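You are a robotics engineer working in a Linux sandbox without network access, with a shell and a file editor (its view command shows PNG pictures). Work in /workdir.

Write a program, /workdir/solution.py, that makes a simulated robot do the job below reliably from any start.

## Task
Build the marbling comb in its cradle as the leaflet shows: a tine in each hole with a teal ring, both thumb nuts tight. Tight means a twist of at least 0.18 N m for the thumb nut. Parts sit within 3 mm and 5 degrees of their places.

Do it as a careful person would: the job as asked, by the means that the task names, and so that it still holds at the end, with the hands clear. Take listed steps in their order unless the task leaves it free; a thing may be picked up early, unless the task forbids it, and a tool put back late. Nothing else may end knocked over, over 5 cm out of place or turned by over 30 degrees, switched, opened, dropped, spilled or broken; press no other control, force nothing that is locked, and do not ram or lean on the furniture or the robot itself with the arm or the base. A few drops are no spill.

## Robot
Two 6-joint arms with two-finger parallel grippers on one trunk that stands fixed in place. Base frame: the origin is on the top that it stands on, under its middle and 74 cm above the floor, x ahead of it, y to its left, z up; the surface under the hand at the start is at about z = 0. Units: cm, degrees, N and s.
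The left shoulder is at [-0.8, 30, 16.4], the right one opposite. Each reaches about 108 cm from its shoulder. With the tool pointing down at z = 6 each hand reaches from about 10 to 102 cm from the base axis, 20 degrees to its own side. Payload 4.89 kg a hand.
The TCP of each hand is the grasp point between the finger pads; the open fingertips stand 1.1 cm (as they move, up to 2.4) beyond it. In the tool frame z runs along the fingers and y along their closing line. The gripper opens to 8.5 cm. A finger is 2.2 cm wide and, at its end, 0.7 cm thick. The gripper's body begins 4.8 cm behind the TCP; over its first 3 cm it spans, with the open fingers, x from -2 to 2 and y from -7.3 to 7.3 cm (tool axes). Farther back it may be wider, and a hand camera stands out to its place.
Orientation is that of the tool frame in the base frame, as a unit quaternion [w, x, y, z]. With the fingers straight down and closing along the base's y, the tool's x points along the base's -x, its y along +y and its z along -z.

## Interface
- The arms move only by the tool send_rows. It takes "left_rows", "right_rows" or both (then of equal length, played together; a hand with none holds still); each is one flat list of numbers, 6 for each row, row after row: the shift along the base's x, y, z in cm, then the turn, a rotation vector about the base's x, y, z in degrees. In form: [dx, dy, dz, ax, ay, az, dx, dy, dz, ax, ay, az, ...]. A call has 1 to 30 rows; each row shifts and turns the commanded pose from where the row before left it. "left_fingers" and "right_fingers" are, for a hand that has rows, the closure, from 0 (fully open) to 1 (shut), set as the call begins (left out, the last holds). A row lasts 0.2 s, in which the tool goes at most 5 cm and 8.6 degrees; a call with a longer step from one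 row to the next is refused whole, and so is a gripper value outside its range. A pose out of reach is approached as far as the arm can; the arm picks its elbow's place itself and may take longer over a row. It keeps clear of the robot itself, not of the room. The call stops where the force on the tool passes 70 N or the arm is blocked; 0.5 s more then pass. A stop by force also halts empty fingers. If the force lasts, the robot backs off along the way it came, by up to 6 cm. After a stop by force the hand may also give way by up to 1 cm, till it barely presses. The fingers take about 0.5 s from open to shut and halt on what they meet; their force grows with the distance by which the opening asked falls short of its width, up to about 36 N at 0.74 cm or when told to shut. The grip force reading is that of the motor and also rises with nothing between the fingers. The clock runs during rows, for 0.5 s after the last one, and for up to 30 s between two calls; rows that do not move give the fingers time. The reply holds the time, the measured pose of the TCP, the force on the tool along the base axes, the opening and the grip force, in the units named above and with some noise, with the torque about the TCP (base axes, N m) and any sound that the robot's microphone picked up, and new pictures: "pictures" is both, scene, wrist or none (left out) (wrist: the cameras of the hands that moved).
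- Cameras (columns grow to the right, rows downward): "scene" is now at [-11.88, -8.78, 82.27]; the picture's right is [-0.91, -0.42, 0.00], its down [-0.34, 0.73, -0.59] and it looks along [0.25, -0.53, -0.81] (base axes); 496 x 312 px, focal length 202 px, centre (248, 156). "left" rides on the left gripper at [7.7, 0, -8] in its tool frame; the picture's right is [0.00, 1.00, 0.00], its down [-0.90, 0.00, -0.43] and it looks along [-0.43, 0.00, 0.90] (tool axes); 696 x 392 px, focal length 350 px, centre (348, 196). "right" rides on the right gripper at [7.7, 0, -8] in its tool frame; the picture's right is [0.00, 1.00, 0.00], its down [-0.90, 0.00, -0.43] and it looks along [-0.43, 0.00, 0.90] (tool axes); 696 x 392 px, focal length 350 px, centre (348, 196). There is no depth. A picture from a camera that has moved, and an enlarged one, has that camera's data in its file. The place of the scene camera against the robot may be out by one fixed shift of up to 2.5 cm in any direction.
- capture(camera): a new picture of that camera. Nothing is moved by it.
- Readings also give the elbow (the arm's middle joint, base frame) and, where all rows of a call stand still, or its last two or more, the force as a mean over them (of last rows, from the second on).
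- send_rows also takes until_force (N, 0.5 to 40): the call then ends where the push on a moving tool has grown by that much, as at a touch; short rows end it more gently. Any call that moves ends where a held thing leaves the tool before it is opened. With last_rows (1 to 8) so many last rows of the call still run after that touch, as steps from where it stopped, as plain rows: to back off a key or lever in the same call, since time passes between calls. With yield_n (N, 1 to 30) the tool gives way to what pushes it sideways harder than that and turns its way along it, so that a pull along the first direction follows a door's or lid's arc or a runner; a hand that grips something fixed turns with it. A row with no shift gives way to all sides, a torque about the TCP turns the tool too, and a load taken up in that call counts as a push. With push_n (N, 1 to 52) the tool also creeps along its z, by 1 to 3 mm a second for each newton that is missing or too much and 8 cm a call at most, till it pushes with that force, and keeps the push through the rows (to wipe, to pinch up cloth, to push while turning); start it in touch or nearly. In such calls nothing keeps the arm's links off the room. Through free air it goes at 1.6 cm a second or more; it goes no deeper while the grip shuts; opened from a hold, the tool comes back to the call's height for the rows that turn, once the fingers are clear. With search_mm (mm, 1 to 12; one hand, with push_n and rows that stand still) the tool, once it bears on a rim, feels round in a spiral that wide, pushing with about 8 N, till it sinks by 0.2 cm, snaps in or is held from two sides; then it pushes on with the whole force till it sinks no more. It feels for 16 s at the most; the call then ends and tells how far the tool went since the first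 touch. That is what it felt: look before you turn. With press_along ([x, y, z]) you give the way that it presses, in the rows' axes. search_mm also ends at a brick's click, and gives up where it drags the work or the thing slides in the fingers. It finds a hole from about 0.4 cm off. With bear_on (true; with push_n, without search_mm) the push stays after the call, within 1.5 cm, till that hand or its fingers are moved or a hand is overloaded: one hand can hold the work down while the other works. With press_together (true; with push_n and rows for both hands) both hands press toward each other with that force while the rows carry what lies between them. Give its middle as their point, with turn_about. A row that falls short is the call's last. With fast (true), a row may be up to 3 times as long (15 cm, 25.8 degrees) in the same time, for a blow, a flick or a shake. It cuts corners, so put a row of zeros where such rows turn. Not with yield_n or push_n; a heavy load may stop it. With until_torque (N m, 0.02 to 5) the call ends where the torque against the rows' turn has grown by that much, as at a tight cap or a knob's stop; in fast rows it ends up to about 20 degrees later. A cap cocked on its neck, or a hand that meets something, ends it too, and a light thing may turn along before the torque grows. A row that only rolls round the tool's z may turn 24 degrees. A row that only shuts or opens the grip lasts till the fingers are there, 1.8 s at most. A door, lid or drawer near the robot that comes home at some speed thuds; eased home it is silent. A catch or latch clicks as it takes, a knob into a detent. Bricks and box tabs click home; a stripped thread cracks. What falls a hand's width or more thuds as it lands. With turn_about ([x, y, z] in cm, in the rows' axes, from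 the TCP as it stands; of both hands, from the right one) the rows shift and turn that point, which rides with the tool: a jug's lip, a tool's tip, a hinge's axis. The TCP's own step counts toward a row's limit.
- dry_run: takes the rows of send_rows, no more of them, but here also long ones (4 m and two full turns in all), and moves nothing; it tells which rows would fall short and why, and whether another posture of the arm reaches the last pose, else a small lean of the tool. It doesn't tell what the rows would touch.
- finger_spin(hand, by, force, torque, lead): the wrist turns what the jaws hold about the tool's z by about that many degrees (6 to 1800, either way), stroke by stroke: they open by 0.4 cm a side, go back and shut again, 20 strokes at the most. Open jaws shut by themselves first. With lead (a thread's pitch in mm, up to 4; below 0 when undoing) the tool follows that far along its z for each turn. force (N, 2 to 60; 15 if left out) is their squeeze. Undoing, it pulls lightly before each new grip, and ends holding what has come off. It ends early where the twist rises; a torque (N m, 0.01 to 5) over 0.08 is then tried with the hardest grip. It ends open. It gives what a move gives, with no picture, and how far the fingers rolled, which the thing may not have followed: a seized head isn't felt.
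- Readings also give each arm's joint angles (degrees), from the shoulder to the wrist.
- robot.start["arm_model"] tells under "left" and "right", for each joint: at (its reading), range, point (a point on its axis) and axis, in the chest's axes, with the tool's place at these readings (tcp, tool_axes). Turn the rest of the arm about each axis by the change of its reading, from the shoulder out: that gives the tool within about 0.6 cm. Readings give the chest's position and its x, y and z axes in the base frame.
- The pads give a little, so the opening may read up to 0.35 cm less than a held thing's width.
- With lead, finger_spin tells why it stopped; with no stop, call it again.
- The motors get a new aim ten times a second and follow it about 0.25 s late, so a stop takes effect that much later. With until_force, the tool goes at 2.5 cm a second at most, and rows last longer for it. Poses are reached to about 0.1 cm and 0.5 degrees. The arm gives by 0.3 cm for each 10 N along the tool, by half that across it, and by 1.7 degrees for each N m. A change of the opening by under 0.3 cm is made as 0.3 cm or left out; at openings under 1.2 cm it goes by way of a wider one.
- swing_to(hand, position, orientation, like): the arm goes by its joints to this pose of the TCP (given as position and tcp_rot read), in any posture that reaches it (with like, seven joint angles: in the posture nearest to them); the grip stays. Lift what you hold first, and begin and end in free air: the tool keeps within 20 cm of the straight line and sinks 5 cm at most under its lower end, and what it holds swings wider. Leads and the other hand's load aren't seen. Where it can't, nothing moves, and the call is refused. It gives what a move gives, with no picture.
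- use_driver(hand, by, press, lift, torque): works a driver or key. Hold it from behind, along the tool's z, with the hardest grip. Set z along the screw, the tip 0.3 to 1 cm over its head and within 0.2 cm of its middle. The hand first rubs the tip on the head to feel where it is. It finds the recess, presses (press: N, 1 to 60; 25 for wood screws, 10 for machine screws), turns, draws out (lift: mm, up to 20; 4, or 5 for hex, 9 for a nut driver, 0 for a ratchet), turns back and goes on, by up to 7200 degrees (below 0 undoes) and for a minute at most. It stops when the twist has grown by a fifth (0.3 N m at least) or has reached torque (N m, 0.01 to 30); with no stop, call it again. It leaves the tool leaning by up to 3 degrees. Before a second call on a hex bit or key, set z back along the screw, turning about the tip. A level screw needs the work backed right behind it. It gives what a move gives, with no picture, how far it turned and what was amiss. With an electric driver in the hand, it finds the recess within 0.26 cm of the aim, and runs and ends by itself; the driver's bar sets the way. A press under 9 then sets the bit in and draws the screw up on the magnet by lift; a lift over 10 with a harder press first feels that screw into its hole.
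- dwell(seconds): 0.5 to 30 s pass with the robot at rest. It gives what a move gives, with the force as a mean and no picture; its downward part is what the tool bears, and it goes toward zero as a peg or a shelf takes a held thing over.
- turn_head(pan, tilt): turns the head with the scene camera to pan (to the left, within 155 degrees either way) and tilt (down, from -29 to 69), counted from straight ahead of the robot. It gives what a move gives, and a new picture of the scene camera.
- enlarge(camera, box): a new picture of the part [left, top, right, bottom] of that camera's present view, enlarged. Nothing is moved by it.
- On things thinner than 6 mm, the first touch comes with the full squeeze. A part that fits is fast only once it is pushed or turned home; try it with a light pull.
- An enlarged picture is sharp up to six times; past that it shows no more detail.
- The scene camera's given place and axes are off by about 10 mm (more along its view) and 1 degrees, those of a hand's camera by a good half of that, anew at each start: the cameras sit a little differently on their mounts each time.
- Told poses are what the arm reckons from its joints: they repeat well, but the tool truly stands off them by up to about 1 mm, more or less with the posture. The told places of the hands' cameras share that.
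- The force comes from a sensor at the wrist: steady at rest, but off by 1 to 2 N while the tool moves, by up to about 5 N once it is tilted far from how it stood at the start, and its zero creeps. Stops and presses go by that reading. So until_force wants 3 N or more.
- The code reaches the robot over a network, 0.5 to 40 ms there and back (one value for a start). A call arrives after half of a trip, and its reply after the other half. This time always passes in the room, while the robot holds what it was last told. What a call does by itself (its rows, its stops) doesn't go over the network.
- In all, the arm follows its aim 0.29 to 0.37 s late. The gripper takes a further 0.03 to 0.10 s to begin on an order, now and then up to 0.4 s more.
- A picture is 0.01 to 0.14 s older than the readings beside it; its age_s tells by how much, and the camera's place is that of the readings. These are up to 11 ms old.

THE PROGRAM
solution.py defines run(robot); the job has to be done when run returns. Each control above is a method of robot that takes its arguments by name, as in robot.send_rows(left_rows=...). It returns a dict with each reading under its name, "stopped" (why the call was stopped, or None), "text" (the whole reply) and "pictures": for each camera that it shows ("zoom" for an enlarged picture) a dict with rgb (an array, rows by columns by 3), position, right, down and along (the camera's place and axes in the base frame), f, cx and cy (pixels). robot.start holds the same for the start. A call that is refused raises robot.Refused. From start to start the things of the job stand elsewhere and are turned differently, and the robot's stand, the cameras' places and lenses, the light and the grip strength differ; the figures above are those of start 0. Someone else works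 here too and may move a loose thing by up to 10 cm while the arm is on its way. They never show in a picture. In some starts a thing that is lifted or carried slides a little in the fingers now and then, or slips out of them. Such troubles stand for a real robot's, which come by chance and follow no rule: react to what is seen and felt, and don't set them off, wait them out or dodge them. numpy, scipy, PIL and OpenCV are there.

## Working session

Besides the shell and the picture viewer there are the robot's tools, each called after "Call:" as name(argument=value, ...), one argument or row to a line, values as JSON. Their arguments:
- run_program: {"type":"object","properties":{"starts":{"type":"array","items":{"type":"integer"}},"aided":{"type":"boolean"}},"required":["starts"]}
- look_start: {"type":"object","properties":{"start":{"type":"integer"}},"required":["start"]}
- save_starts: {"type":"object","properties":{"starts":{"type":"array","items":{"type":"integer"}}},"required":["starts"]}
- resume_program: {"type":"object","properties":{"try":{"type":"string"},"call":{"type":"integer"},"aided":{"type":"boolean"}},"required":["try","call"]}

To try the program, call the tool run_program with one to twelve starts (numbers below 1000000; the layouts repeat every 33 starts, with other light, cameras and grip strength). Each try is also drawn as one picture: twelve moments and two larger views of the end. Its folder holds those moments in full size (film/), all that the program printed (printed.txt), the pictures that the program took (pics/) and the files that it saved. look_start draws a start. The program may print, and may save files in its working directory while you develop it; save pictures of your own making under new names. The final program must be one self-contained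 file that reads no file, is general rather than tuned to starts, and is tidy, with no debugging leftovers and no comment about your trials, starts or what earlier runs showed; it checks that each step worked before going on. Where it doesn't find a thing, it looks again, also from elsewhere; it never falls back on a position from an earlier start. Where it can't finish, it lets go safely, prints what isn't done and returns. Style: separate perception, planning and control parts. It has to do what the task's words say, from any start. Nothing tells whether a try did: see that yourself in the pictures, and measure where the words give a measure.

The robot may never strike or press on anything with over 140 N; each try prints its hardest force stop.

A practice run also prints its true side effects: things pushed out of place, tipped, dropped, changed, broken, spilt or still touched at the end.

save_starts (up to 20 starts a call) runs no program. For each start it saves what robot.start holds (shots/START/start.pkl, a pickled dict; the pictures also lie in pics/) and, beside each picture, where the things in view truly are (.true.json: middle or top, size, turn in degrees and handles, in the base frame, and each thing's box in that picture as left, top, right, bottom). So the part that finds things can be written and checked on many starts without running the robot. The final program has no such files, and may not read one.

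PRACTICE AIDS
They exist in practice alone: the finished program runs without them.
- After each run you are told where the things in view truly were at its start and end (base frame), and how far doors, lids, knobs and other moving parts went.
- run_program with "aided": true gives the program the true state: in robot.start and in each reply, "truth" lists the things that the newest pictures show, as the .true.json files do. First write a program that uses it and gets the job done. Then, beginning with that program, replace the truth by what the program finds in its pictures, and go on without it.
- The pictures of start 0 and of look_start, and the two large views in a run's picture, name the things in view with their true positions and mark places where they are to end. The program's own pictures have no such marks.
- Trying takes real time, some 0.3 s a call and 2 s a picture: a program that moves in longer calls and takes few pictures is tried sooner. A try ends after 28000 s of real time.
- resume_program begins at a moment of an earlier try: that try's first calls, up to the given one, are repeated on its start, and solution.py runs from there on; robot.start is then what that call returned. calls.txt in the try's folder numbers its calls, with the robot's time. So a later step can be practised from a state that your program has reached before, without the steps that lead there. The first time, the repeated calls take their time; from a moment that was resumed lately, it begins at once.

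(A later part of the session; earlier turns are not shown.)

Call:
run_program(
  starts=[629,632,635,638,641,644,647,650,653,656,659,640],
)

```text
start 629: the program ran to its end; ended at 1450 s after 920 calls; force stops 0; side effects: none; picture: runs/071_start629/film.png
truly, at the start (base frame, cm): comb spine middle [27.7, -20.9, 2.4], turned -19.0 degrees; comb tine middle [29.5, -1.1, 3.3], turned -126.0 degrees; comb tine middle [30.4, -71.4, 3.3], turned -76.0 degrees; comb tine middle [31.5, -75.3, 3.3], turned -76.0 degrees; comb tine middle [32.7, -79.1, 3.3], turned -76.0 degrees; comb handle bar middle [17.2, -59.6, 1.8], turned -24.0 degrees; thumb nut middle [49.1, -12.3, 0.7], turned 134.0 degrees; thumb nut middle [35.8, -54.7, 0.7], turned -70.0 degrees; tine holder middle [31.5, -75.3, 1.4], turned -74.0 degrees; tine holder middle [27.0, -4.2, 1.4], turned -128.0 degrees; walnut bow tie middle [34.0, 9.5, 0.7], turned 8.0 degrees; walnut bow tie middle [28.5, 9.5, 0.7], turned 3.0 degrees; short frame bar middle [23.0, 19.1, 0.9], turned -3.0 degrees; comb leaflet middle [54.9, -41.1, 13.3], turned -96.0 degrees
truly, at the end (base frame, cm): comb spine middle [20.5, -41.0, 7.2], turned -90.0 degrees; comb tine middle [19.6, -33.5, 4.3], turned 15.0 degrees; comb tine middle [19.5, -45.5, 4.3], turned 132.0 degrees; comb handle bar middle [20.5, -41.1, 9.0], turned -91.0 degrees; thumb nut middle [20.5, -30.6, 9.1], turned 74.0 degrees; thumb nut middle [20.4, -51.4, 9.1], turned -92.0 degrees; frame leaflet middle [51.9, 45.0, 13.3], turned -90.0 degrees; short frame bar middle [23.0, 27.1, 0.9], turned 3.0 degrees; short frame bar middle [23.0, 19.1, 0.9], turned -3.0 degrees
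The comb is built and both nuts are tight.

start 632: the program ran to its end; ended at 1509 s after 956 calls; force stops 0; side effects: none; picture: runs/071_start632/film.png
truly, at the start (base frame, cm): comb spine middle [26.4, -23.3, 2.4], turned -10.0 degrees; comb tine middle [34.9, -69.3, 3.3], turned -111.0 degrees; comb tine middle [33.5, -73.1, 3.3], turned -111.0 degrees; comb tine middle [32.2, -76.9, 3.3], turned -111.0 degrees; comb handle bar middle [35.3, -41.3, 1.8], turned -87.0 degrees; thumb nut middle [33.3, -6.4, 0.7], turned -69.0 degrees; thumb nut middle [29.3, -57.0, 0.7], turned 161.0 degrees; tine holder middle [23.9, -9.7, 1.4], turned -101.0 degrees; tine holder middle [33.5, -73.1, 1.4], turned -109.0 degrees; walnut bow tie middle [23.0, 9.5, 0.7], turned -6.0 degrees; walnut bow tie middle [17.5, 9.5, 0.7], turned 4.0 degrees; short frame bar middle [23.0, 19.1, 0.9], turned -3.0 degrees; comb leaflet middle [53.9, -43.8, 13.3], turned -88.0 degrees
truly, at the end (base frame, cm): comb spine middle [20.5, -41.0, 7.2], turned 90.0 degrees; comb handle bar middle [20.6, -40.9, 9.0], turned -90.0 degrees; thumb nut middle [20.5, -51.4, 9.1], turned -76.0 degrees; thumb nut middle [20.5, -30.6, 9.1], turned 68.0 degrees; frame leaflet middle [51.9, 45.0, 13.3], turned -90.0 degrees; short frame bar middle [23.0, 27.1, 0.9], turned 3.0 degrees; short frame bar middle [23.0, 19.1, 0.9], turned -3.0 degrees
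The comb is built and both nuts are tight.

start 635: the program ran to its end; ended at 868 s after 585 calls; force stops 0; side effects: none; picture: runs/071_start635/film.png
truly, at the start (base frame, cm): comb spine middle [24.7, -19.4, 2.4], turned 4.0 degrees; comb tine middle [30.6, -70.8, 3.3], turned -120.0 degrees; comb tine middle [28.6, -74.3, 3.3], turned -120.0 degrees; comb tine middle [26.8, -77.8, 3.3], turned -120.0 degrees; comb handle bar middle [28.8, -62.0, 1.8], turned 2.0 degrees; thumb nut middle [30.1, -47.8, 0.7], turned 84.0 degrees; thumb nut middle [40.2, -69.9, 0.7], turned -9.0 degrees; tine holder middle [28.7, -74.3, 1.4], turned -118.0 degrees; tine holder middle [30.1, -6.0, 1.4], turned -77.0 degrees; comb leaflet middle [52.4, -34.4, 13.3], turned -91.0 degrees
truly, at the end (base frame, cm): comb spine middle [20.5, -41.0, 7.2], turned 90.0 degrees; comb tine middle [21.5, -42.4, 4.3], turned 59.0 degrees; comb tine middle [21.4, -48.4, 4.3], turned -150.0 degrees; comb handle bar middle [20.6, -40.9, 9.0], turned 90.0 degrees; thumb nut middle [20.5, -30.6, 9.7], turned -22.0 degrees; thumb nut middle [-2.3, -5.8, 1.2], turned 101.0 degrees; frame leaflet middle [51.9, 45.0, 13.3], turned -90.0 degrees
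Trying again, as the part slipped from the left hand.
Trying again, as the part slipped from the left hand.
Trying again, as the part slipped from the left hand.
A step failed, as no hand can carry the thumb nut.
A step failed, as no hand can carry the thumb nut.
A step failed, as no hand can carry the thumb nut.
A step failed, as no hand can carry the thumb nut.
Not done: start the nuts, tighten the nuts.

start 638: the program ran to its end; ended at 2246 s after 1313 calls; force stops 0; side effects: none; picture: runs/071_start638/film.png
truly, at the start (base frame, cm): comb spine middle [37.0, -17.5, 2.4], turned -102.0 degrees; comb tine middle [12.9, -13.2, 3.3], turned -54.0 degrees; comb tine middle [15.1, -16.5, 3.3], turned -54.0 degrees; comb tine middle [17.4, -19.8, 3.3], turned -54.0 degrees; comb tine middle [24.8, -73.3, 3.3], turned -69.0 degrees; comb tine middle [26.4, -77.0, 3.3], turned -69.0 degrees; comb handle bar middle [32.2, -49.3, 1.8], turned 83.0 degrees; thumb nut middle [23.8, -18.5, 0.7], turned -112.0 degrees; thumb nut middle [14.3, -83.9, 0.7], turned -2.0 degrees; tine holder middle [24.8, -73.3, 1.4], turned -67.0 degrees; comb leaflet middle [55.5, -36.6, 13.3], turned -82.0 degrees
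truly, at the end (base frame, cm): comb spine middle [20.5, -41.0, 7.2], turned -90.0 degrees; comb handle bar middle [20.5, -41.1, 9.0], turned 90.0 degrees; thumb nut middle [20.5, -30.6, 9.1], turned -136.0 degrees; thumb nut middle [20.5, -51.4, 9.1], turned -168.0 degrees
Trying again, as the part slipped from the right hand.
Trying again, as the part slipped from the right hand.
Trying again, as the thumb nut is not where it was.
Trying again, as the part slipped from the left hand.
Trying again, as the thumb nut is not where it was.
Trying again, as the part slipped from the right hand.
The comb is built and both nuts are tight.

start 641: the program ran to its end; ended at 1477 s after 929 calls; force stops 0; side effects: none; picture: runs/071_start641/film.png
truly, at the start (base frame, cm): comb tine middle [29.3, -72.9, 3.3], turned -109.0 degrees; comb tine middle [28.0, -76.8, 3.3], turned -109.0 degrees; comb tine middle [26.9, -80.6, 3.3], turned -109.0 degrees; comb handle bar middle [33.1, -54.5, 1.8], turned 87.0 degrees; thumb nut middle [40.4, -71.8, 0.7], turned -74.0 degrees; tine holder middle [28.0, -76.8, 1.4], turned -107.0 degrees
truly, at the end (base frame, cm): comb spine middle [20.5, -46.0, 7.2], turned 90.0 degrees; comb handle bar middle [20.5, -46.1, 9.0], turned 90.0 degrees; thumb nut middle [20.5, -35.6, 9.1], turned -36.0 degrees; thumb nut middle [20.4, -56.4, 9.1], turned 169.0 degrees; frame leaflet middle [51.9, 40.0, 13.3], turned -90.0 degrees; short frame bar middle [23.0, 22.1, 0.9], turned 3.0 degrees; short frame bar middle [23.0, 14.1, 0.9], turned -3.0 degrees
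The comb is built and both nuts are tight.

start 644: the program ran to its end; ended at 1691 s after 1056 calls; force stops 0; side effects: none; picture: runs/071_start644/film.png
truly, at the start (base frame, cm): comb spine middle [33.3, -32.7, 2.4], turned -114.0 degrees; comb tine middle [31.6, -68.2, 3.3], turned -97.0 degrees; comb tine middle [31.1, -72.2, 3.3], turned -97.0 degrees; comb tine middle [30.8, -76.2, 3.3], turned -97.0 degrees; comb handle bar middle [4.5, -68.2, 1.8], turned -65.0 degrees; thumb nut middle [46.9, -13.8, 0.7], turned -130.0 degrees; thumb nut middle [27.1, -82.4, 0.7], turned -120.0 degrees; comb leaflet middle [53.4, -40.6, 13.3], turned -88.0 degrees; short frame bar middle [23.0, 19.1, 0.9], turned -3.0 degrees; tine holder middle [13.5, -4.5, 1.4], turned -129.0 degrees; tine holder middle [31.2, -72.2, 1.4], turned -95.0 degrees
truly, at the end (base frame, cm): comb spine middle [20.5, -41.0, 7.2], turned -90.0 degrees; comb handle bar middle [20.5, -41.0, 9.0], turned 90.0 degrees; thumb nut middle [20.5, -30.6, 9.1], turned -19.0 degrees; thumb nut middle [20.4, -51.4, 9.1], turned -34.0 degrees; frame leaflet middle [51.9, 45.0, 13.3], turned -90.0 degrees; short frame bar middle [23.0, 27.1, 0.9], turned 3.0 degrees; short frame bar middle [23.0, 19.1, 0.9], turned -3.0 degrees
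Trying again, as the part slipped from the right hand.
The comb is built and both nuts are tight.

start 647: the program ran to its end; ended at 854 s after 601 calls; force stops 0; side effects: none; picture: runs/071_start647/film.png
truly, at the start (base frame, cm): comb spine middle [32.4, -43.6, 2.4], turned -102.0 degrees; comb handle bar middle [22.3, -67.4, 1.8], turned 179.0 degrees; thumb nut middle [34.9, -23.5, 0.7], turned -92.0 degrees; thumb nut middle [37.9, -63.6, 0.7], turned -23.0 degrees; comb leaflet middle [50.0, -35.6, 13.3], turned -90.0 degrees; walnut bow tie middle [34.0, 9.5, 0.7], turned 8.0 degrees; tine holder middle [23.5, -15.0, 1.4], turned -57.0 degrees; walnut bow tie middle [28.5, 9.5, 0.7], turned 3.0 degrees; walnut bow tie middle [23.0, 9.5, 0.7], turned -6.0 degrees; walnut bow tie middle [17.5, 9.5, 0.7], turned 4.0 degrees; short frame bar middle [23.0, 19.1, 0.9], turned -3.0 degrees
truly, at the end (base frame, cm): comb spine middle [20.4, -41.0, 7.2], turned -90.0 degrees; comb handle bar middle [20.5, -40.9, 9.0], turned -90.0 degrees; thumb nut middle [22.8, -33.0, 2.2], turned 1.0 degrees; thumb nut middle [20.4, -30.6, 9.7], turned -6.0 degrees; short frame bar middle [23.0, 27.1, 0.9], turned 3.0 degrees; walnut bow tie middle [34.0, 9.5, 0.7], turned 8.0 degrees; short frame bar middle [23.0, 19.1, 0.9], turned -3.0 degrees; walnut bow tie middle [28.5, 9.5, 0.7], turned 3.0 degrees
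Trying again, as the part slipped from the right hand.
Trying again, as the part slipped from the left hand.
A step failed, as no hand can carry the thumb nut.
A step failed, as no hand can carry the thumb nut.
A step failed, as no hand can carry the thumb nut.
A step failed, as no hand can carry the thumb nut.
Not done: start the nuts, tighten the nuts.

start 650: the program ran to its end; ended at 1323 s after 787 calls; force stops 0; side effects: none; picture: runs/071_start650/film.png
truly, at the start (base frame, cm): comb spine middle [32.2, 29.8, 2.4], turned -39.0 degrees; comb tine middle [39.8, 47.7, 3.3], turned -121.0 degrees; comb tine middle [37.6, 44.3, 3.3], turned -121.0 degrees; comb tine middle [10.7, -7.3, 3.3], turned -159.0 degrees; comb tine middle [6.9, -8.8, 3.3], turned -159.0 degrees; comb tine middle [3.2, -10.4, 3.3], turned -159.0 degrees; comb handle bar middle [20.6, 9.8, 1.8], turned 16.0 degrees; thumb nut middle [55.8, 34.9, 0.7], turned -155.0 degrees; thumb nut middle [-5.5, 12.0, 0.7], turned -60.0 degrees; comb leaflet middle [40.9, 0.4, 13.3], turned -130.0 degrees; walnut bow tie middle [47.4, 58.0, 0.7], turned -41.0 degrees; walnut bow tie middle [51.3, 54.1, 0.7], turned -51.0 degrees; short frame bar middle [58.1, 60.9, 0.9], turned -48.0 degrees
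truly, at the end (base frame, cm): comb spine middle [13.8, 20.1, 7.2], turned -135.0 degrees; comb handle bar middle [13.8, 20.2, 9.0], turned 45.0 degrees; thumb nut middle [21.2, 27.5, 9.1], turned -142.0 degrees; thumb nut middle [6.4, 12.8, 9.1], turned 58.0 degrees; comb leaflet middle [40.9, 0.4, 13.3], turned -130.0 degrees
Trying again, as the part slipped from the left hand.
Trying again, as the fingers met something on their way to the handle bar.
The comb is built and both nuts are tight.

start 653: the program ran to its end; ended at 1436 s after 937 calls; force stops 0; side effects: none; picture: runs/071_start653/film.png
truly, at the start (base frame, cm): comb spine middle [27.0, -25.9, 2.4], turned -89.0 degrees; comb tine middle [17.4, -13.0, 3.3], turned -105.0 degrees; comb tine middle [16.2, -16.8, 3.3], turned -105.0 degrees; comb tine middle [15.0, -20.6, 3.3], turned -105.0 degrees; comb tine middle [20.8, -73.4, 3.3], turned -92.0 degrees; comb tine middle [20.7, -81.4, 3.3], turned -93.0 degrees; comb handle bar middle [45.8, -74.5, 1.8], turned 72.0 degrees; thumb nut middle [34.1, -34.4, 0.7], turned 119.0 degrees; thumb nut middle [30.9, -67.9, 0.7], turned 140.0 degrees; walnut bow tie middle [34.0, 9.5, 0.7], turned 8.0 degrees; tine holder middle [20.7, -77.5, 1.4], turned -90.0 degrees; walnut bow tie middle [28.5, 9.5, 0.7], turned 3.0 degrees; comb leaflet middle [50.0, -31.1, 13.3], turned -82.0 degrees; short frame bar middle [23.0, 19.1, 0.9], turned -3.0 degrees; tine holder middle [16.1, -16.7, 1.4], turned -107.0 degrees
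truly, at the end (base frame, cm): comb spine middle [20.5, -41.1, 7.2], turned -90.0 degrees; comb tine middle [19.6, -45.5, 4.3], turned -75.0 degrees; comb handle bar middle [20.6, -41.1, 9.0], turned 90.0 degrees; thumb nut middle [20.5, -30.7, 9.1], turned 46.0 degrees; thumb nut middle [20.5, -51.5, 9.1], turned 177.0 degrees; walnut bow tie middle [34.0, 9.5, 0.7], turned 8.0 degrees; walnut bow tie middle [28.5, 9.5, 0.7], turned 3.0 degrees
The comb is built and both nuts are tight.

start 656: the program ran to its end; ended at 1476 s after 941 calls; force stops 0; side effects: none; picture: runs/071_start656/film.png
truly, at the start (base frame, cm): comb spine middle [14.5, -20.5, 2.4], turned -176.0 degrees; comb tine middle [15.6, -59.6, 3.3], turned -81.0 degrees; comb tine middle [16.3, -63.6, 3.3], turned -81.0 degrees; comb tine middle [17.2, -67.5, 3.3], turned -81.0 degrees; comb handle bar middle [33.1, -67.5, 1.8], turned 82.0 degrees; thumb nut middle [35.2, -33.2, 0.7], turned -167.0 degrees; thumb nut middle [32.1, -40.6, 0.7], turned 33.0 degrees; walnut bow tie middle [34.0, 9.5, 0.7], turned 8.0 degrees; tine holder middle [16.4, -63.6, 1.4], turned -79.0 degrees; walnut bow tie middle [28.5, 9.5, 0.7], turned 3.0 degrees; tine holder middle [16.7, -2.7, 1.4], turned -68.0 degrees; short frame bar middle [23.0, 19.1, 0.9], turned -3.0 degrees
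truly, at the end (base frame, cm): comb spine middle [20.5, -41.0, 7.2], turned -90.0 degrees; comb tine middle [19.6, -33.5, 4.3], turned -57.0 degrees; comb handle bar middle [20.6, -41.1, 9.0], turned 90.0 degrees; thumb nut middle [20.5, -51.4, 9.1], turned 111.0 degrees; thumb nut middle [20.5, -30.6, 9.1], turned 40.0 degrees; frame leaflet middle [51.9, 45.0, 13.3], turned -90.0 degrees
The comb is built and both nuts are tight.

start 659: the program ran to its end; ended at 1617 s after 1024 calls; force stops 0; side effects: none; picture: runs/071_start659/film.png
truly, at the start (base frame, cm): comb spine middle [25.7, -18.6, 2.4], turned 26.0 degrees; comb tine middle [18.9, 0.4, 3.3], turned -57.0 degrees; comb tine middle [21.0, -3.0, 3.3], turned -57.0 degrees; comb tine middle [23.1, -6.4, 3.3], turned -57.0 degrees; comb handle bar middle [36.9, -74.8, 1.8], turned -108.0 degrees; thumb nut middle [29.1, -37.3, 0.7], turned -31.0 degrees; thumb nut middle [36.9, -48.7, 0.7], turned 93.0 degrees; walnut bow tie middle [34.0, 9.5, 0.7], turned 8.0 degrees; walnut bow tie middle [28.5, 9.5, 0.7], turned 3.0 degrees; tine holder middle [20.9, -3.1, 1.4], turned -59.0 degrees; walnut bow tie middle [23.0, 9.5, 0.7], turned -6.0 degrees; walnut bow tie middle [17.5, 9.5, 0.7], turned 4.0 degrees; short frame bar middle [23.0, 19.1, 0.9], turned -3.0 degrees; tine holder middle [18.0, -65.1, 1.4], turned -61.0 degrees
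truly, at the end (base frame, cm): comb spine middle [20.5, -41.0, 7.2], turned 90.0 degrees; comb tine middle [19.6, -33.5, 4.3], turned -73.0 degrees; comb tine middle [19.6, -39.4, 4.3], turned -9.0 degrees; comb tine middle [19.6, -45.4, 4.3], turned -21.0 degrees; comb handle bar middle [20.6, -41.0, 9.0], turned 90.0 degrees; thumb nut middle [20.5, -30.6, 9.1], turned -13.0 degrees; thumb nut middle [20.5, -51.4, 9.1], turned 12.0 degrees; frame leaflet middle [51.9, 45.0, 13.3], turned -90.0 degrees; short frame bar middle [23.0, 27.1, 0.9], turned 3.0 degrees; walnut bow tie middle [34.0, 9.5, 0.7], turned 8.0 degrees; short frame bar middle [23.0, 19.1, 0.9], turned -3.0 degrees; walnut bow tie middle [28.5, 9.5, 0.7], turned 3.0 degrees
Trying again, as the part slipped from the right hand.
The comb is built and both nuts are tight.

start 640: the program ran to its end; ended at 1621 s after 1002 calls; force stops 0; side effects: none; picture: runs/071_start640/film.png
truly, at the start (base frame, cm): comb spine middle [6.6, -23.7, 2.4], turned -161.0 degrees; comb tine middle [23.6, -2.4, 3.3], turned -99.0 degrees; comb tine middle [22.9, -6.3, 3.3], turned -99.0 degrees; comb tine middle [22.2, -10.2, 3.3], turned -99.0 degrees; comb handle bar middle [31.7, -54.8, 1.8], turned 76.0 degrees; thumb nut middle [34.4, -33.3, 0.7], turned -137.0 degrees; tine holder middle [22.8, -6.3, 1.4], turned -101.0 degrees; tine holder middle [15.3, -77.6, 1.4], turned -56.0 degrees; comb leaflet middle [52.9, -40.1, 13.3], turned -93.0 degrees
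truly, at the end (base frame, cm): comb spine middle [20.5, -41.0, 7.2], turned -90.0 degrees; comb tine middle [19.6, -33.5, 4.3], turned 105.0 degrees; comb handle bar middle [20.5, -41.1, 9.0], turned 90.0 degrees; thumb nut middle [20.5, -51.4, 9.1], turned -122.0 degrees; thumb nut middle [20.5, -30.6, 9.1], turned 164.0 degrees
Trying again, as the tine holder is not where it was.
The comb is built and both nuts are tight.
```

View /workdir/runs/071_start635/film.png

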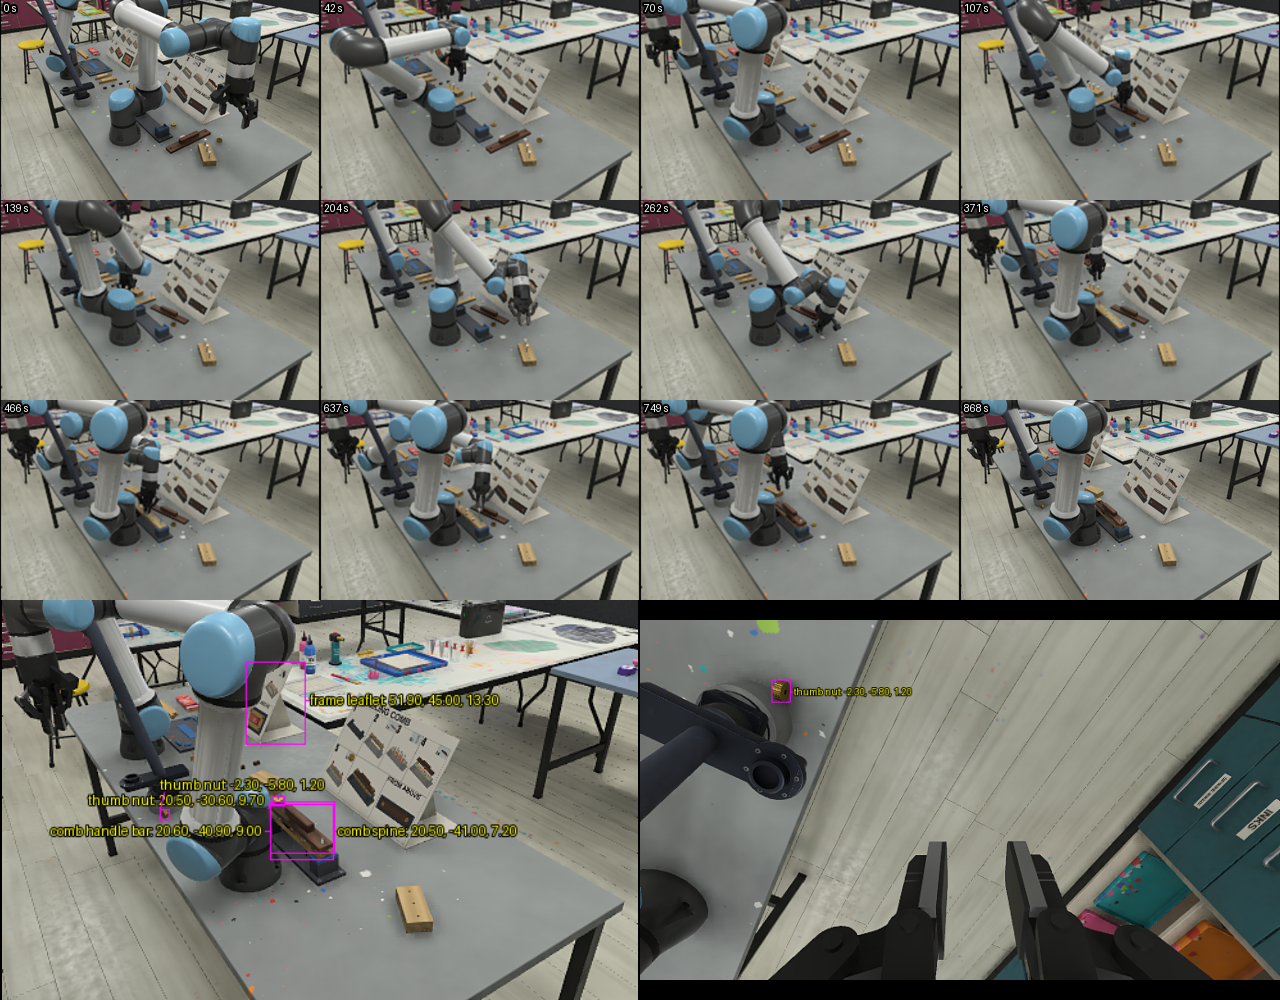

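View /workdir/runs/071_start647/film.png

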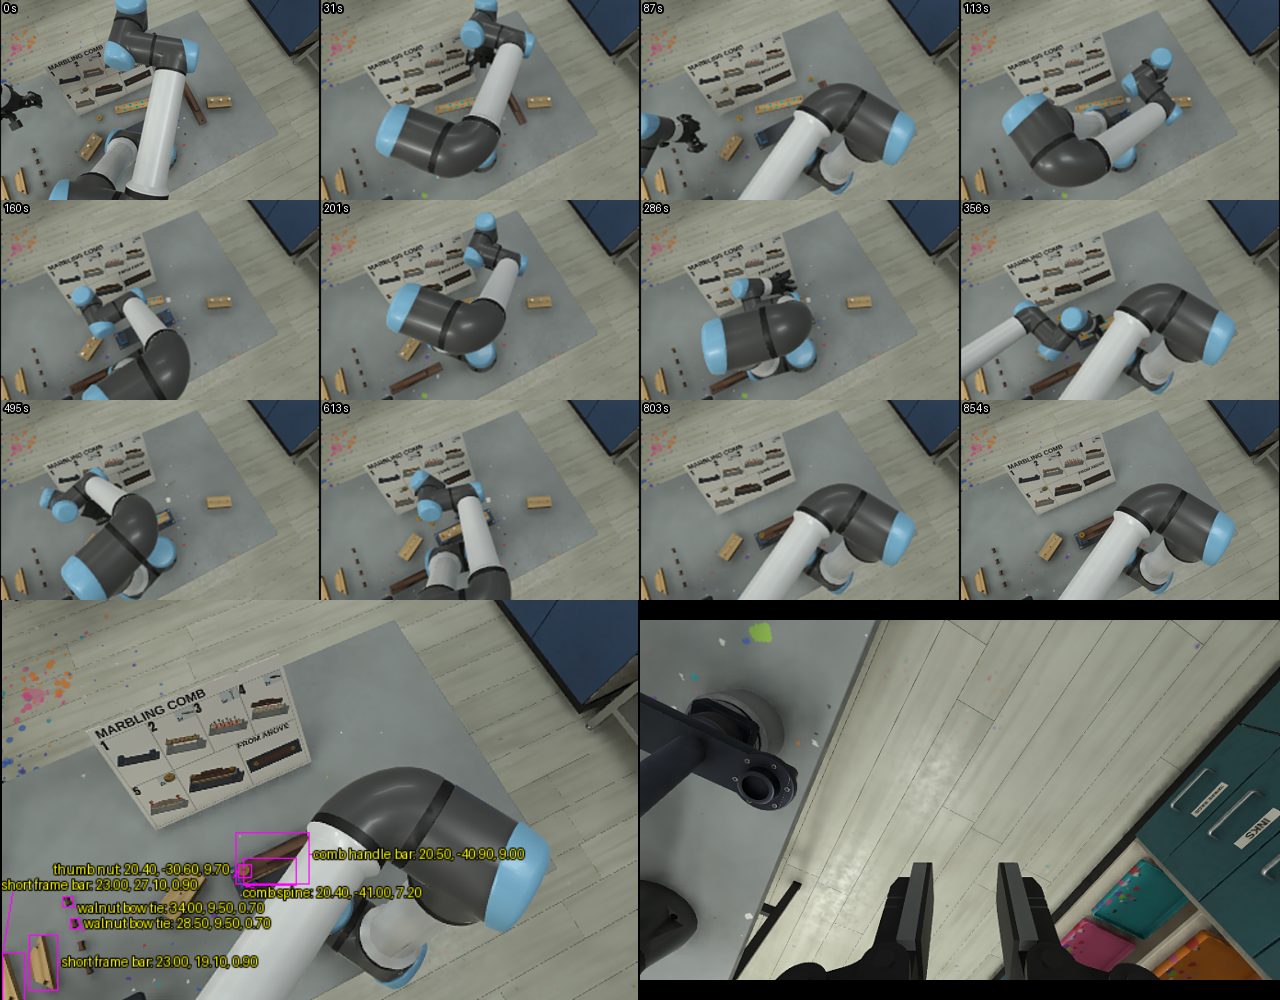

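```bash
cd /workdir/dev; cat parts/50_planning.py
```

```text
# =============================================================================
# Planning
# =============================================================================

# Room is told in four figures: what the robot's own limits leave, the gap from the arm to the things,
# the gap from the held part to the things, and the height of hand and part over the travel floor.
CLOSE = np.array([0.0, 0.12, -np.inf, -np.inf])
TRAVEL = np.array([1.5, 2.0, 2.0, 0.0])
AMPLE = 6.0  # more room than this is not told apart
LOW_FLOOR, HIGH_FLOOR = 7.0, 29.0  # over the job's loose things, and over whatever else may stand about
SWING = np.array([1.0, 1.0, 0.7, 0.5, 0.45, 0.25])  # about how far the hand goes for a degree of each joint
TUCKED = np.array([[0, -15, 100, 85, 90, 0], [0, -40, 110, 70, 90, 0]], float)
CORNER_LEANS, CORNER_BITE = np.array([24.0, 34, 44]), 0.52  # and how far under a lying head's middle the pads reach
HOVER = 2.0  # a held part is aimed from this far over its seat
STAND_OFF = 9.0  # the empty hand comes and goes along its own axis, and looks from this far back
STOP_OVER_COST = 8.0
LANDINGS = flat(0, np.array([-0.3, 0.3]), np.array([5, -5]))  # how far off a part may come to lie on the table
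MIDDLE = np.array([34.0, 0.0, 0.0])  # where both arms reach with ease
DRAG, DRAG_LEANS = 4.5, (0, 30, 45, 60, 70)  # how far a tine is drawn along under the fingertips, and how they lean
STEP = 7.5  # a nut is turned by whole numbers of this angle
STROKES = (30, 37.5, FACE, 2 * FACE, 3 * FACE, 4 * FACE)  # whole faces keep the pads flat on the nut


@dataclass
class Rig:
    """An arm as it is to move: its opening, its hold on a part, and that part's pose in the tool frame."""

    side: str
    opening: float
    hold: Hold = None
    held: np.ndarray = None

    @property
    def kind(self):
        return self.hold.kind


@dataclass
class Move:
    """One carry: which hand takes the part, how (the tool's pose in the part's frame), and where to."""

    cost: float
    side: str
    hold: Hold
    grip: np.ndarray
    seat: Seat


@dataclass
class Drag:
    """The shut fingers of a hand bear on a tine at that pose of the tool, and go that way."""

    cost: float
    side: str
    tool: np.ndarray
    way: np.ndarray


@dataclass
class Stroke:
    """How a nut is turned: which hand, its pose from the nut's foot at the stroke's start, and how far it turns."""

    cost: float
    side: str
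    grip: np.ndarray
    arc: float


@cache
def grips(hold, to_carry=True):
    """The tool's poses, in a part's frame, that make this hold, and what each costs.

    A round part is carried to its seat only so that the camera sees past it, the bar rather so that
    the camera sees one of its holes.  A tine can also be held by the very corner of the pads, which
    leaves the fingers clear of the table as it lies.
    """
    kind = hold.kind
    leans = [lean for lean in hold.leans if lean > -15 or kind.period or not (hold.usual and to_carry)]
    lean, offset, aside, yaw = grid(leans, hold.offsets, hold.asides, (0,) if hold.usual else (0, 180))
    slant, low_corner = np.radians(np.abs(lean)), np.interp(np.abs(lean), [0, 20, 45], [1.1, 0.6, 0.3])
    tips = shift(np.sign(lean) * (1.1 * np.cos(slant) - low_corner), 0, hold.lowest + 1.1 * np.sin(slant))
    poses = inverse(hold.lie) @ flat(offset, aside, yaw) @ tips @ tool_axes(0, lean)
    costs = (lean / np.where((lean < 0) & hold.usual, 16, 25)) ** 2 + 0.3 * np.abs(offset) + 5 * np.abs(aside)
    if kind is TINE and hold.usual:
        slant = np.radians(90 - LYING_TILT - CORNER_LEANS)
        tips = shift(1.1 - CORNER_BITE / 2 / np.sin(slant), 0, CORNER_BITE / 2 / np.cos(slant))
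        poses = np.concatenate([poses, shift(z=HEAD) @ tool_axes(0, CORNER_LEANS) @ tips])
        costs = np.concatenate([costs, 2 + ((CORNER_LEANS - 34) / 20) ** 2])
    poses = poses @ shift(z=-finger_reach(hold.width))
    if kind is BAR and hold.usual:
        _, y, z = carry(inverse(poses @ CAMERA), [(-STUD_X - 0.5, 0, BAR_TOP)])[:, 0].T
        costs += 2.5 * (-y > 0.53 * z)
    centres, radii = hand_shape(hold.opening)[4:].moved(poses).spheres()
    clear = np.min([box.distance(centres) - radii for box in kind.boxes], (0, 2)) > 0.2
    return poses[clear], costs[clear]


def turns(kind):
    """The turns about its upright that leave a part as it is."""
    return turn(z=np.arange(0, 360, kind.period or 15))


def swing(start, end):
    return norm((end - start) * SWING)


class Planner:
    """Chooses postures and routes from what is known of the robot and the table."""

    def __init__(self, body, world):
        self.body, self.world, self.rest, self.known = body, world, {}, {}
        self.failed = []  # parts, and moves that did not work out with them
        self.dragged = []  # drags that were made; one that is like them is less likely to help
        self.trail = []  # arms, and postures that they came by; those may lead back

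    def idle(self, side):
        """The posture of the other arm while this one works."""
        return self.rest.get(OTHER[side], self.body.joints(OTHER[side]))

    def room(self, rig, joints, idle=None):
        """The four figures of room for each posture; idle is the other arm's posture, if not the present one."""
        joints = np.asarray(joints, float)
        room = np.full(joints.shape[:-1] + (4,), -np.inf)
        arm, other = ARMS[rig.side], OTHER[rig.side]
        able = arm.slack(np.nan_to_num(joints)) > -1
        if not able.any():
            return room
        joints, idle = joints[able], self.body.joints(other) if idle is None else idle
        tool, links = arm.pose(joints), arm.links(joints)
        idle_tool, idle_opening = ARMS[other].pose(idle), self.body.opening(other)
        hand = hand_keep_out(rig.opening).moved(tool)
        beside = HEAD_COLUMN + ARMS[other].links(idle)
        rest_of_robot = beside + hand_keep_out(idle_opening).moved(idle_tool)
        limits = [arm.slack(joints), (hand + links[arm.WRIST]).gaps(links[arm.ROOT]).min(-1) - KEEP_OUT,
                  (hand + links[arm.MOVING]).gaps(rest_of_robot).min(-1) - KEEP_OUT]
        hand = hand_shape(rig.opening).moved(tool)
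        limits.append(10 * (self.gap(links[arm.SHOULDERS]) - 0.15))
        arm_gap = np.minimum(self.gap(hand), self.gap(links[arm.OUTER]) - 0.8)
        load_gap, height = np.full(len(joints), AMPLE), self.height(hand)
        if rig.hold:
            load = rig.kind.rods.moved(tool @ np.broadcast_to(rig.held, able.shape + (4, 4))[able])
            robot = links[arm.ROOT] + beside + hand_shape(idle_opening).moved(idle_tool)
            limits.append(2 * (load.gaps(robot).min(-1) - 0.3))
            load_gap, height = self.gap(load), np.minimum(height, self.height(load))
        room[able] = np.stack([np.min(limits, 0), arm_gap, load_gap, height], -1)
        return room

    def gap(self, rods):
        """The least gap from the rods to the table and the things on it."""
        centres, radii = rods.spheres()
        gaps = np.minimum(centres[..., 2] - radii, AMPLE)
        for thing in self.world.things:
            near = norm(centres - thing.middle()) < radii + 1.3 * thing.kind.size + AMPLE
            points, sizes = centres[near], np.broadcast_to(radii, near.shape)[near]
            if len(points):
                gaps[near] = np.min([gaps[near]] + [box.distance(points) - sizes for box in thing.boxes()], 0)
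        return gaps.min(-1)

    def height(self, rods):
        """How far the rods stay over the travel floor, which is low only round the job's things."""
        ends, radii = np.concatenate([rods.a, rods.b], -2), np.tile(rods.radius, 2)
        away = np.full(ends.shape[:-1], np.inf)
        for thing in self.world.things if self.rest else ():
            if thing.kind is not LEAFLET:
                away = np.minimum(away, norm((ends - thing.middle())[..., :2]) - thing.kind.size)
        return (ends[..., 2] - radii - np.interp(away, [16, 30], [LOW_FLOOR, HIGH_FLOOR])).min(-1)

    # ---- routes ----

    def route(self, rig, goal):
        """Postures that lead from the present one to the goal in straight legs of the joints, or None."""
        arm = ARMS[rig.side]
        ends = np.stack([self.body.joints(rig.side), goal])
        ends_room = np.nan_to_num(self.room(rig, ends), neginf=-20)

        def passable(joints):
            easing = ends_room - 0.1 + 0.12 * swing(joints[:, None], ends)[..., None]
            return (self.room(rig, joints) >= np.minimum(easing.min(1), TRAVEL)).all(-1)

        def leg_is_free(start, end):
            return passable(np.linspace(start, end, int(swing(start, end) / 1.5) + 3)[1:-1]).all()

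        if leg_is_free(*ends):
            return [goal]
        line = arm.pose(np.linspace(*ends, 5))
        outward = unit((origin(line) - arm.foot) * [1, 1, 0])
        stops = [arm.joints(shift(*(out * outward + up * UP).T) @ line)
                 for out, up in ((0, 4), (0, 10), (0, 22), (7, 4), (12, 12), (-10, 10), (-20, 22))]
        headings = np.concatenate([ends[:, 0], np.arange(ends[:, 0].min() - 30, ends[:, 0].max() + 31, 30)])
        heading, posture, roll = grid(headings, range(len(TUCKED)), ends[:, 5])
        stops.append(TUCKED[posture] + np.outer(heading, np.eye(6)[0]) + np.outer(roll, np.eye(6)[5]))
        stops = np.vstack(stops + [joints for side, joints in self.trail if side == rig.side][-6:])
        stops = np.concatenate([ends, stops[(self.room(rig, stops) >= TRAVEL).all(-1)]])
        lengths, checked = swing(stops[:, None], stops) + 8, set()
        lengths[0, 1] = 0
        for _ in range(250):
            before, way = dijkstra(lengths, indices=0, return_predecessors=True)[1], [1]
            if before[1] < 0:
                break
            while way[0]:
                way.insert(0, before[way[0]])
            for leg in zip(way, way[1:]):
                if leg not in checked and not leg_is_free(*stops[list(leg)]):
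                    lengths[leg] = 0
                    break
                checked.add(leg)
            else:
                return list(stops[way[1:]])
        return None

    def choose_rests(self):
        """For each arm, the folded posture in which it is least in the other one's way."""
        places = np.concatenate([carry(self.world.all(CRADLE)[0].pose, dots([-10, -5, 0, 5, 10], [0], 12))]
                                + [[thing.middle() + 6 * UP] for thing in self.world.things if thing.kind.holds])
        place, yaw, lean = grid(range(len(places)), np.arange(0, 360, 45), (0, 25))
        chosen = {}
        for side, arm in ARMS.items():
            working = ARMS[OTHER[side]]
            joints = working.joints(shift(*places[place].T) @ tool_axes(yaw, lean))
            joints = joints[working.slack(np.nan_to_num(joints)) > 0]
            busy = working.links(joints)[arm.MOVING] + hand_keep_out(4).moved(working.pose(joints))
            rests = TUCKED[0] + np.outer(np.arange(-165, 166, 15), np.eye(6)[0])
            room = self.room(Rig(side, FULL_OPENING), rests, TUCKED[0] - [90, 0, 0, 0, 0, 0])
            rests = rests[(room >= TRAVEL).all(-1)]
            gaps = [np.minimum(busy.gaps(arm.links(rest) + hand_keep_out(4).moved(arm.pose(rest))).min(-1), 6).sum()
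                    for rest in rests]
            chosen[side] = rests[np.argmax(np.array(gaps) / max(len(joints), 1) - 0.0005 * np.abs(rests[:, 0]))]
        self.rest = chosen

    def sweep(self, side):
        """The headings between which the arm's shoulder can turn from its rest without meeting a thing."""
        arm, headings = ARMS[side], np.arange(-180.0, 181, 2)
        links = arm.links(TUCKED[0] + np.outer(headings, np.eye(6)[0]))
        barred, rest = headings[self.gap(links[arm.SHOULDERS]) < 0.3], self.rest[side][0]
        return barred[barred < rest].max(initial=-180) - 3, barred[barred > rest].min(initial=180) + 3

    # ---- viewpoints ----

    def viewpoints(self, sides, points, weights, distance, unlike=()):
        """Hands and postures whose camera sees the most of the weighted points, the best first.

        Postures in which the camera stands or is turned as in one of the unlike views count less.
        """
        aims, left = [], weights.copy()
        while len(aims) < 10 and left.max() > 0.05 * weights.max():
            aims.append(points[left.argmax()])
            left[norm(points - aims[-1]) < 0.3 * distance] = 0
        aims.append(np.average(points, axis=0, weights=weights))
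        aim, yaw, slope = grid(range(len(aims)), np.arange(0, 360, 30), (0, 18, 36))
        axes = (tool_axes(yaw, slope - 25.5) @ CAMERA)[:, :3, :3]
        tools = frame(axes, np.array(aims)[aim] - distance * axes[:, :, 2]) @ inverse(CAMERA)
        screens, choices = [box for thing in self.world.things for box in thing.boxes()
                            if thing.kind is LEAFLET or box.distance(points).min() > 0.1], []
        for side in sides:
            arm, other, idle = ARMS[side], ARMS[OTHER[side]], self.idle(side)
            rig, joints = Rig(side, self.body.opening(side)), arm.joints(tools)
            low, high = self.sweep(side) if self.rest else (-180, 180)
            fine = ((self.room(rig, joints, idle) >= TRAVEL + [0.5, 0.5, 0, 0]).all(-1)
                    & (joints[:, 0] > low) & (joints[:, 0] < high))
            joints, poses = joints[fine], tools[fine]
            in_tool = carry(inverse(poses), points)
            x, y, z = np.moveaxis(carry(inverse(CAMERA), in_tool), -1, 0)
            seen = (np.abs(x) < 0.88 * z) & (np.abs(y) < 0.48 * z) & (norm(vec(x, y, z)) < 1.5 * distance)
            for box in finger_boxes(rig.opening):
                seen &= ~box.blocks(origin(CAMERA), in_tool)
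            worth = 1 / (1 + swing(self.body.joints(side), joints) / 400)
            for view in unlike:
                change = step_between(view.told, poses @ CAMERA)
                worth *= np.clip(norm(change[:, 3:]) / 110, 0.05, 1)
                worth *= np.clip(norm(change[:, :3]) / distance * 2, 0.2, 1)
            in_the_way = HEAD_COLUMN + other.links(idle, arm.VISIBLE) + hand_shape(4)[8:].moved(other.pose(idle))
            for k in np.argsort(-(seen @ weights) * worth)[:50]:
                links = in_the_way + arm.links(joints[k], arm.VISIBLE)[arm.ROOT]
                clear = ~hidden(origin(poses[k] @ CAMERA), points[seen[k]], screens, links)
                choices.append((weights[seen[k]] @ clear * worth[k], side, joints[k]))
        return [choice[1:] for choice in sorted(choices, key=lambda choice: -choice[0]) if choice[0] > 0]

    # ---- carries ----

    def strain(self, side, hold, tools, held, rise, stand_off=STAND_OFF):
        """What it costs to work at each pose of the tool; infinite where it cannot be done.

        The empty hand needs its stand-off behind the pose, the loaded one a rise above it.
        A wrist that comes down far from the job's things might meet something else, which costs dear.
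        """
        arm, idle, (low, high) = ARMS[side], self.idle(side), self.sweep(side)
        joints = arm.joints(np.stack([tools, tools @ shift(z=-stand_off), shift(z=rise) @ tools]))
        with np.errstate(invalid="ignore"):
            fine = ((swing(joints[:1], joints) < 45) & (joints[..., 0] > low) & (joints[..., 0] < high)).all(0)
        room = np.full(tools.shape[:-2] + (4,), np.inf)
        for stage, loaded in zip(joints, (False, False, True)):
            load = (hold, np.broadcast_to(held, tools.shape)[fine]) if loaded else ()
            room[fine] = np.minimum(room[fine], self.room(Rig(side, hold.opening, *load), stage[fine], idle))
            fine &= (room >= CLOSE).all(-1)
        cost = 6 * np.clip(1 - room[..., 0] / 3.2, 0, 1) ** 2 + 2 * np.clip(1 - room[..., 1] / 0.6, 0, 1) ** 2
        if fine.any():
            wrist_height = self.height(arm.links(joints[:, fine])[arm.WRIST]).min(0) + LOW_FLOOR
            cost[fine] += (np.maximum(4 - wrist_height, 0) / 4) ** 2
        return np.where(fine, cost, np.inf)

    def ways(self, side, hold, pose, rise):
        """What it costs to hold a part at that pose, for each of the hold's grips and the part's turns."""
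        key = (side, hold, rise, np.array([pose] + [thing.pose for thing in self.world.things]).tobytes())
            tools = grips(hold)[0][:, None]
            self.known[key] = self.strain(side, hold, pose @ turns(hold.kind) @ tools, inverse(tools), rise)

    def way_out(self, part):
        """How far the hand raises a part, and how far it then draws back if that has fallen into the cradle."""
        middle, plate = part.middle(), self.world.all(CRADLE)[0].boxes()[0]
        if not (part.base or part.kind.period) and middle[2] < SEAT_HEIGHT and plate.distance(middle * [1, 1, 0]) < 0.1:
            return 0.3, STAND_OFF
        least = 3.0 if part.base is None else SHANK + 1.5 if part.kind is TINE else 4.0
        return max(LOW_FLOOR + 0.5 - part.pose[2, 3], least), 0.0

    def takes(self, part, side, hold):
        unfit = np.inf if hold.low and abs(tilt_of(part.pose) - tilt_of(hold.lie)) > 45 else 0
        with self.world.supposing(without=[part]):
            return self.ways(side, hold, part.pose, self.way_out(part)[0]) + grips(hold)[1][:, None] + unfit

    def can_take(self, part, holds=None):
        return any(np.isfinite(self.takes(part, side, hold)).any()
                   for hold, side in product(holds or part.kind.holds[:1], SIDES))

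    def in_reach(self, point):
        """Whether a hand gets to the table at that point with its fingers about upright, so with reach to spare."""
        tools = shift(*point[:2], 3) @ tool_axes(*grid(np.arange(0, 360, 15), (0, 25)))
        for side, arm in ARMS.items():
            joints, (low, high) = np.nan_to_num(arm.joints(tools)), self.sweep(side)
            if ((arm.slack(joints) > 0) & (joints[:, 0] > low) & (joints[:, 0] < high)).any():
                return True
        return False

    def moves(self, part, seat, holds=None):
        """The carries that take the part straight to the seat, the best first; by the usual hold if none is given."""
        moves = []
        for side, hold in product(SIDES, holds or part.kind.holds[:1]):
            takes, tools = self.takes(part, side, hold), turns(part.kind) @ grips(hold)[0][:, None]
            if not np.isfinite(takes).any():
                continue
            with self.world.supposing(without=[part]):
                puts = np.min([self.ways(side, hold, shift(z=fall) @ seat.pose, seat.depth + HOVER) + fall / 2
                               for fall in seat.falls], 0)
            reach = swing(self.body.joints(side), ARMS[side].joints(part.pose @ tools))
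            totals = takes + np.nan_to_num(reach) / 250 + puts.min(1)[:, None] + seat.cost
            for tried, failed in self.failed:
                if (tried, failed.side, failed.hold) == (part, side, hold):
                    totals += 1.5 * (norm(step_between(failed.grip, tools)[..., 3:]) < 25)
            moves += [Move(totals[g, t], side, hold, tools[g, t], seat) for g, t in np.argwhere(np.isfinite(totals))]
        return sorted(moves, key=lambda move: move.cost)

    def cost(self, part, seat):
        return min([move.cost for move in self.moves(part, seat)[:1]], default=np.inf)

    def table_seats(self, part, near, lies=None):
        """Places on the table, near that point, where the part can be left: at rest, or in one of these lies.

        Those among the job's things come first, then those round them.
        """
        kind, (among, around) = part.kind, self.world.bare
        middles = around[(around[:, :2] % 2 == 0).all(1)]
        place, heading = grid(range(len(middles)), kind.headings(15 if kind.period else 30))
        lies = [kind.rest] if lies is None else lies
        poses, rods = flat(*middles[place, :2].T, heading), kind.rods.moved(lies[0])
        ends = np.concatenate([rods.a, rods.b])
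        patch = dots(*(np.arange(axis.min() - 1.5, axis.max() + 1.6) for axis in ends.T[:2]), 0)
        covered = np.round(carry(poses, patch)) @ [1000, 1, 0]
        inner, fitting = (np.isin(covered, bare @ [1000, 1, 0]).mean(1) > 0.95 for bare in (among, around))
        poses, outer = poses[fitting], ~inner[fitting]
        centres, radii = rods.moved(poses).spheres()
        gaps = np.min([(box.distance(centres) - radii).min(-1) for box in self.world.boxes(but=[part])], 0)
        costs = np.interp(gaps, [1.3, 3.5, 6.0], [6.0, 1.5, 0.0]) + 4 * outer
        variety = np.random.default_rng(0).exponential(12, len(poses))
        ranks = np.argsort(norm((origin(poses) - near)[:, :2]) + 4 * costs + variety)
        best = [k for these in (~outer, outer) for k in ranks[(these & (gaps > 1.3))[ranks]][:70]]
        return [Seat(None, poses[k] @ lie, 0.0, (0.0, 0.2, 0.45), costs[k]) for k, lie in zip(best, cycle(lies))]

    def stop_overs(self, part, seats, built=(), holds=None):
        """Carries to places from which the part can go on to each of the seats, once those parts are built in."""
        kind, found, ahead = part.kind, [], origin(seats[0].pose)
        stops = [seat for holder in self.world.all(HOLDER) if kind is TINE and not holds
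                 for seat in holder_seats(holder) if not self.world.occupant(seat)]
        for count, stop in enumerate(stops + self.table_seats(part, ahead + 20 * unit(MIDDLE - ahead))):
            if moves := self.moves(part, stop, holds)[:2]:
                landings = [stop.local] if stop.base else stop.local @ inverse(kind.rest) @ LANDINGS @ kind.rest
                with self.world.supposing(without=[part]), self.world.supposing_built(built):
                    onward = max(self.cost(Thing(kind, local, stop.base), seat) for seat in seats for local in landings)
                    onward += 0 if self.in_reach(kind.middle(stop.pose)) else STOP_OVER_COST
                found += [replace(move, cost=move.cost + onward) for move in moves if np.isfinite(onward)]
            if found and min(move.cost for move in found) < 3 + 4 * (kind is TINE) + 0.2 * count:
                break
        return sorted(found, key=lambda move: move.cost)

    def rescues(self, part, seats, built=()):
        """Carries that lay a fallen part where it can be taken as usual, or else turn it halfway up."""
        holds = part.kind.holds[1:]
        if part.base is not None:
            return []
        moves = self.stop_overs(part, seats, built, holds)
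        if not moves and len(part.kind.halfway):
            moves = [replace(move, cost=move.cost + norm(origin(stop.pose) - MIDDLE) / 4)
                     for stop in self.table_seats(part, MIDDLE, part.kind.halfway)
                     for move in self.moves(part, stop, holds)[:2]]
        return sorted(moves, key=lambda move: move.cost)

    def blockers(self, part):
        """The fewest of the loose things beside a part that have to go before a hand can get at it."""
        centres = part.kind.rods.moved(part.pose).spheres()[0]
        near = [thing for thing in self.world.things if thing.kind.holds and thing.base is None
                and thing is not part and min(box.distance(centres).min() for box in thing.boxes()) < 8]
        for things in chain.from_iterable(combinations(near, count) for count in (1, 2, 3)):
            with self.world.supposing(without=things):
                if self.can_take(part, part.kind.holds):
                    return things
        return ()

    def drags(self, tine):
        """Ways to draw a fallen tine toward the open, the best first; the fingertips reach a little beyond it."""
        place, beyond, heading, lean, flip = grid((1.0, 2.2, 3.4, HEAD), (0.1, 0.45, 1.0), np.arange(0, 360, 20),
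                                                  DRAG_LEANS, (0, 180))
        ways, corner = origin(turn(z=heading) @ shift(x=-DRAG)), shift(x=np.where(lean, -1.1, 1.1))
        tops = shift(*carry(tine.pose, vec(0, 0, place)).T) @ shift(z=np.where(place < HEAD, 0.3, 0.65))
        tools = (tops @ turn(z=heading) @ shift(x=beyond) @ tool_axes(0, lean) @ corner @ turn(z=flip)
                 @ shift(z=-finger_reach(0)))
        centres, boxes = tine.kind.rods.moved(tine.pose).spheres()[0], self.world.boxes(but=[tine])
        now, soon, then = (np.min([box.distance(centres + share * ways[:, None]).min(-1) for box in boxes], 0)
                           for share in (0, 0.3, 1))
        gains = np.minimum(then, 4) - np.minimum(now, 4) + 0.25 * ways @ unit(MIDDLE - tine.middle())
        costs = 3 * (DRAG - gains) + 2 * (1 - beyond) + np.abs(place - 3.4) / 1.5 + lean / 30
        for made in self.dragged:
            costs += 3 * (norm(origin(tools) - origin(made.tool)) < 1.5)
        useful, shut, drags = (gains > 0.8) & (soon > now - 0.15), replace(tine.kind.holds[0], opening=0.0), []
        tools, ways, costs = tools[useful], ways[useful], costs[useful]
        for side in SIDES if useful.any() else ():
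            with self.world.supposing(without=[tine]):
                totals = costs + sum(self.strain(side, shut, poses, inverse(tools) @ tine.pose, 0.0)
                                     for poses in (tools, shift(*ways.T) @ tools)) / 2
            drags += [Drag(totals[k], side, tools[k], ways[k]) for k in np.flatnonzero(np.isfinite(totals))]
        return sorted(drags, key=lambda drag: drag.cost)

    def options(self, part, seat, patience):
        """Carries that bring the part on toward the seat: straight ones up to that cost, stop-overs, the rest."""
        straight = self.moves(part, seat)
        yield from [move for move in straight if move.cost < patience][:10]
        yield from self.stop_overs(part, [seat])[:8]
        yield from [move for move in straight if move.cost >= patience][:10]
        yield from self.rescues(part, [seat])[:10]

    def pairs(self, parts, seats):
        """Which part is to go to which seat, as part and seat; the easiest first."""
        with self.world.supposing(without=[part for part in parts if part.kind is TINE]):
            costs = np.array([[min(self.cost(part, seat), 3 * STOP_OVER_COST) for seat in seats] for part in parts])
        pairs = [(parts[p], seats[s]) for p, s in zip(*linear_sum_assignment(costs))]
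        return sorted(pairs, key=lambda pair: (min(self.cost(*pair), 3 * STOP_OVER_COST), not self.can_take(pair[0])))

    def puts(self, rig, seat):
        """How the held part can be turned in the seat, and from what height it is let go; the best first."""
        turned, fall = grid(range(len(turns(rig.kind))), seat.falls)
        turned = turns(rig.kind)[turned]
        tools = shift(z=fall) @ seat.pose @ turned @ inverse(rig.held)
        costs = (self.strain(rig.side, rig.hold, tools, rig.held, seat.depth + HOVER) + fall
                 + np.nan_to_num(swing(self.body.joints(rig.side), ARMS[rig.side].joints(tools))) / 250)
        return [(turned[k], fall[k]) for k in np.argsort(costs) if np.isfinite(costs[k])]

    def strokes(self, seat):
        """Ways to turn a nut clockwise on that stud, the best first."""
        (holds, costs), strokes = grips(NUT.holds[0], to_carry=False), []
        down = shift(*origin(seat.pose) + (NUT_DOWN - seat.local[2, 3]) * UP)
        axes, held = turn(z=-np.arange(0, 360, STEP)) @ holds[:, None], inverse(holds[:, None])
        for side in SIDES:
            with self.world.supposing(without=[self.world.occupant(seat)]):
                turning, coming = (self.strain(side, NUT.holds[0], down @ axes, held, NUT_CATCH, back)
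                                   for back in (0.0, STAND_OFF))
            joints = ARMS[side].joints(down @ axes)
            smooth = np.nan_to_num(swing(joints, np.roll(joints, 1, 1)), nan=99) < 15
            worst = turning
            for count, arc in enumerate(np.arange(STEP, STROKES[-1] + 1, STEP), 1):
                worst = np.maximum(worst, np.roll(np.where(smooth, turning, np.inf), -count, 1))
                strain = np.maximum(worst, np.roll(coming, -(count // 2), 1)) * (1.7 if arc > FACE else 1.0)
                totals = strain + 0.3 * costs[:, None] + 300 / arc + 2 * (arc < FACE)
                strokes += [Stroke(totals[g, t], side, axes[g, t], arc) for g, t in enumerate(totals.argmin(1))
                            if arc in STROKES and np.isfinite(totals[g, t])]
        return sorted(strokes, key=lambda stroke: stroke.cost)
```

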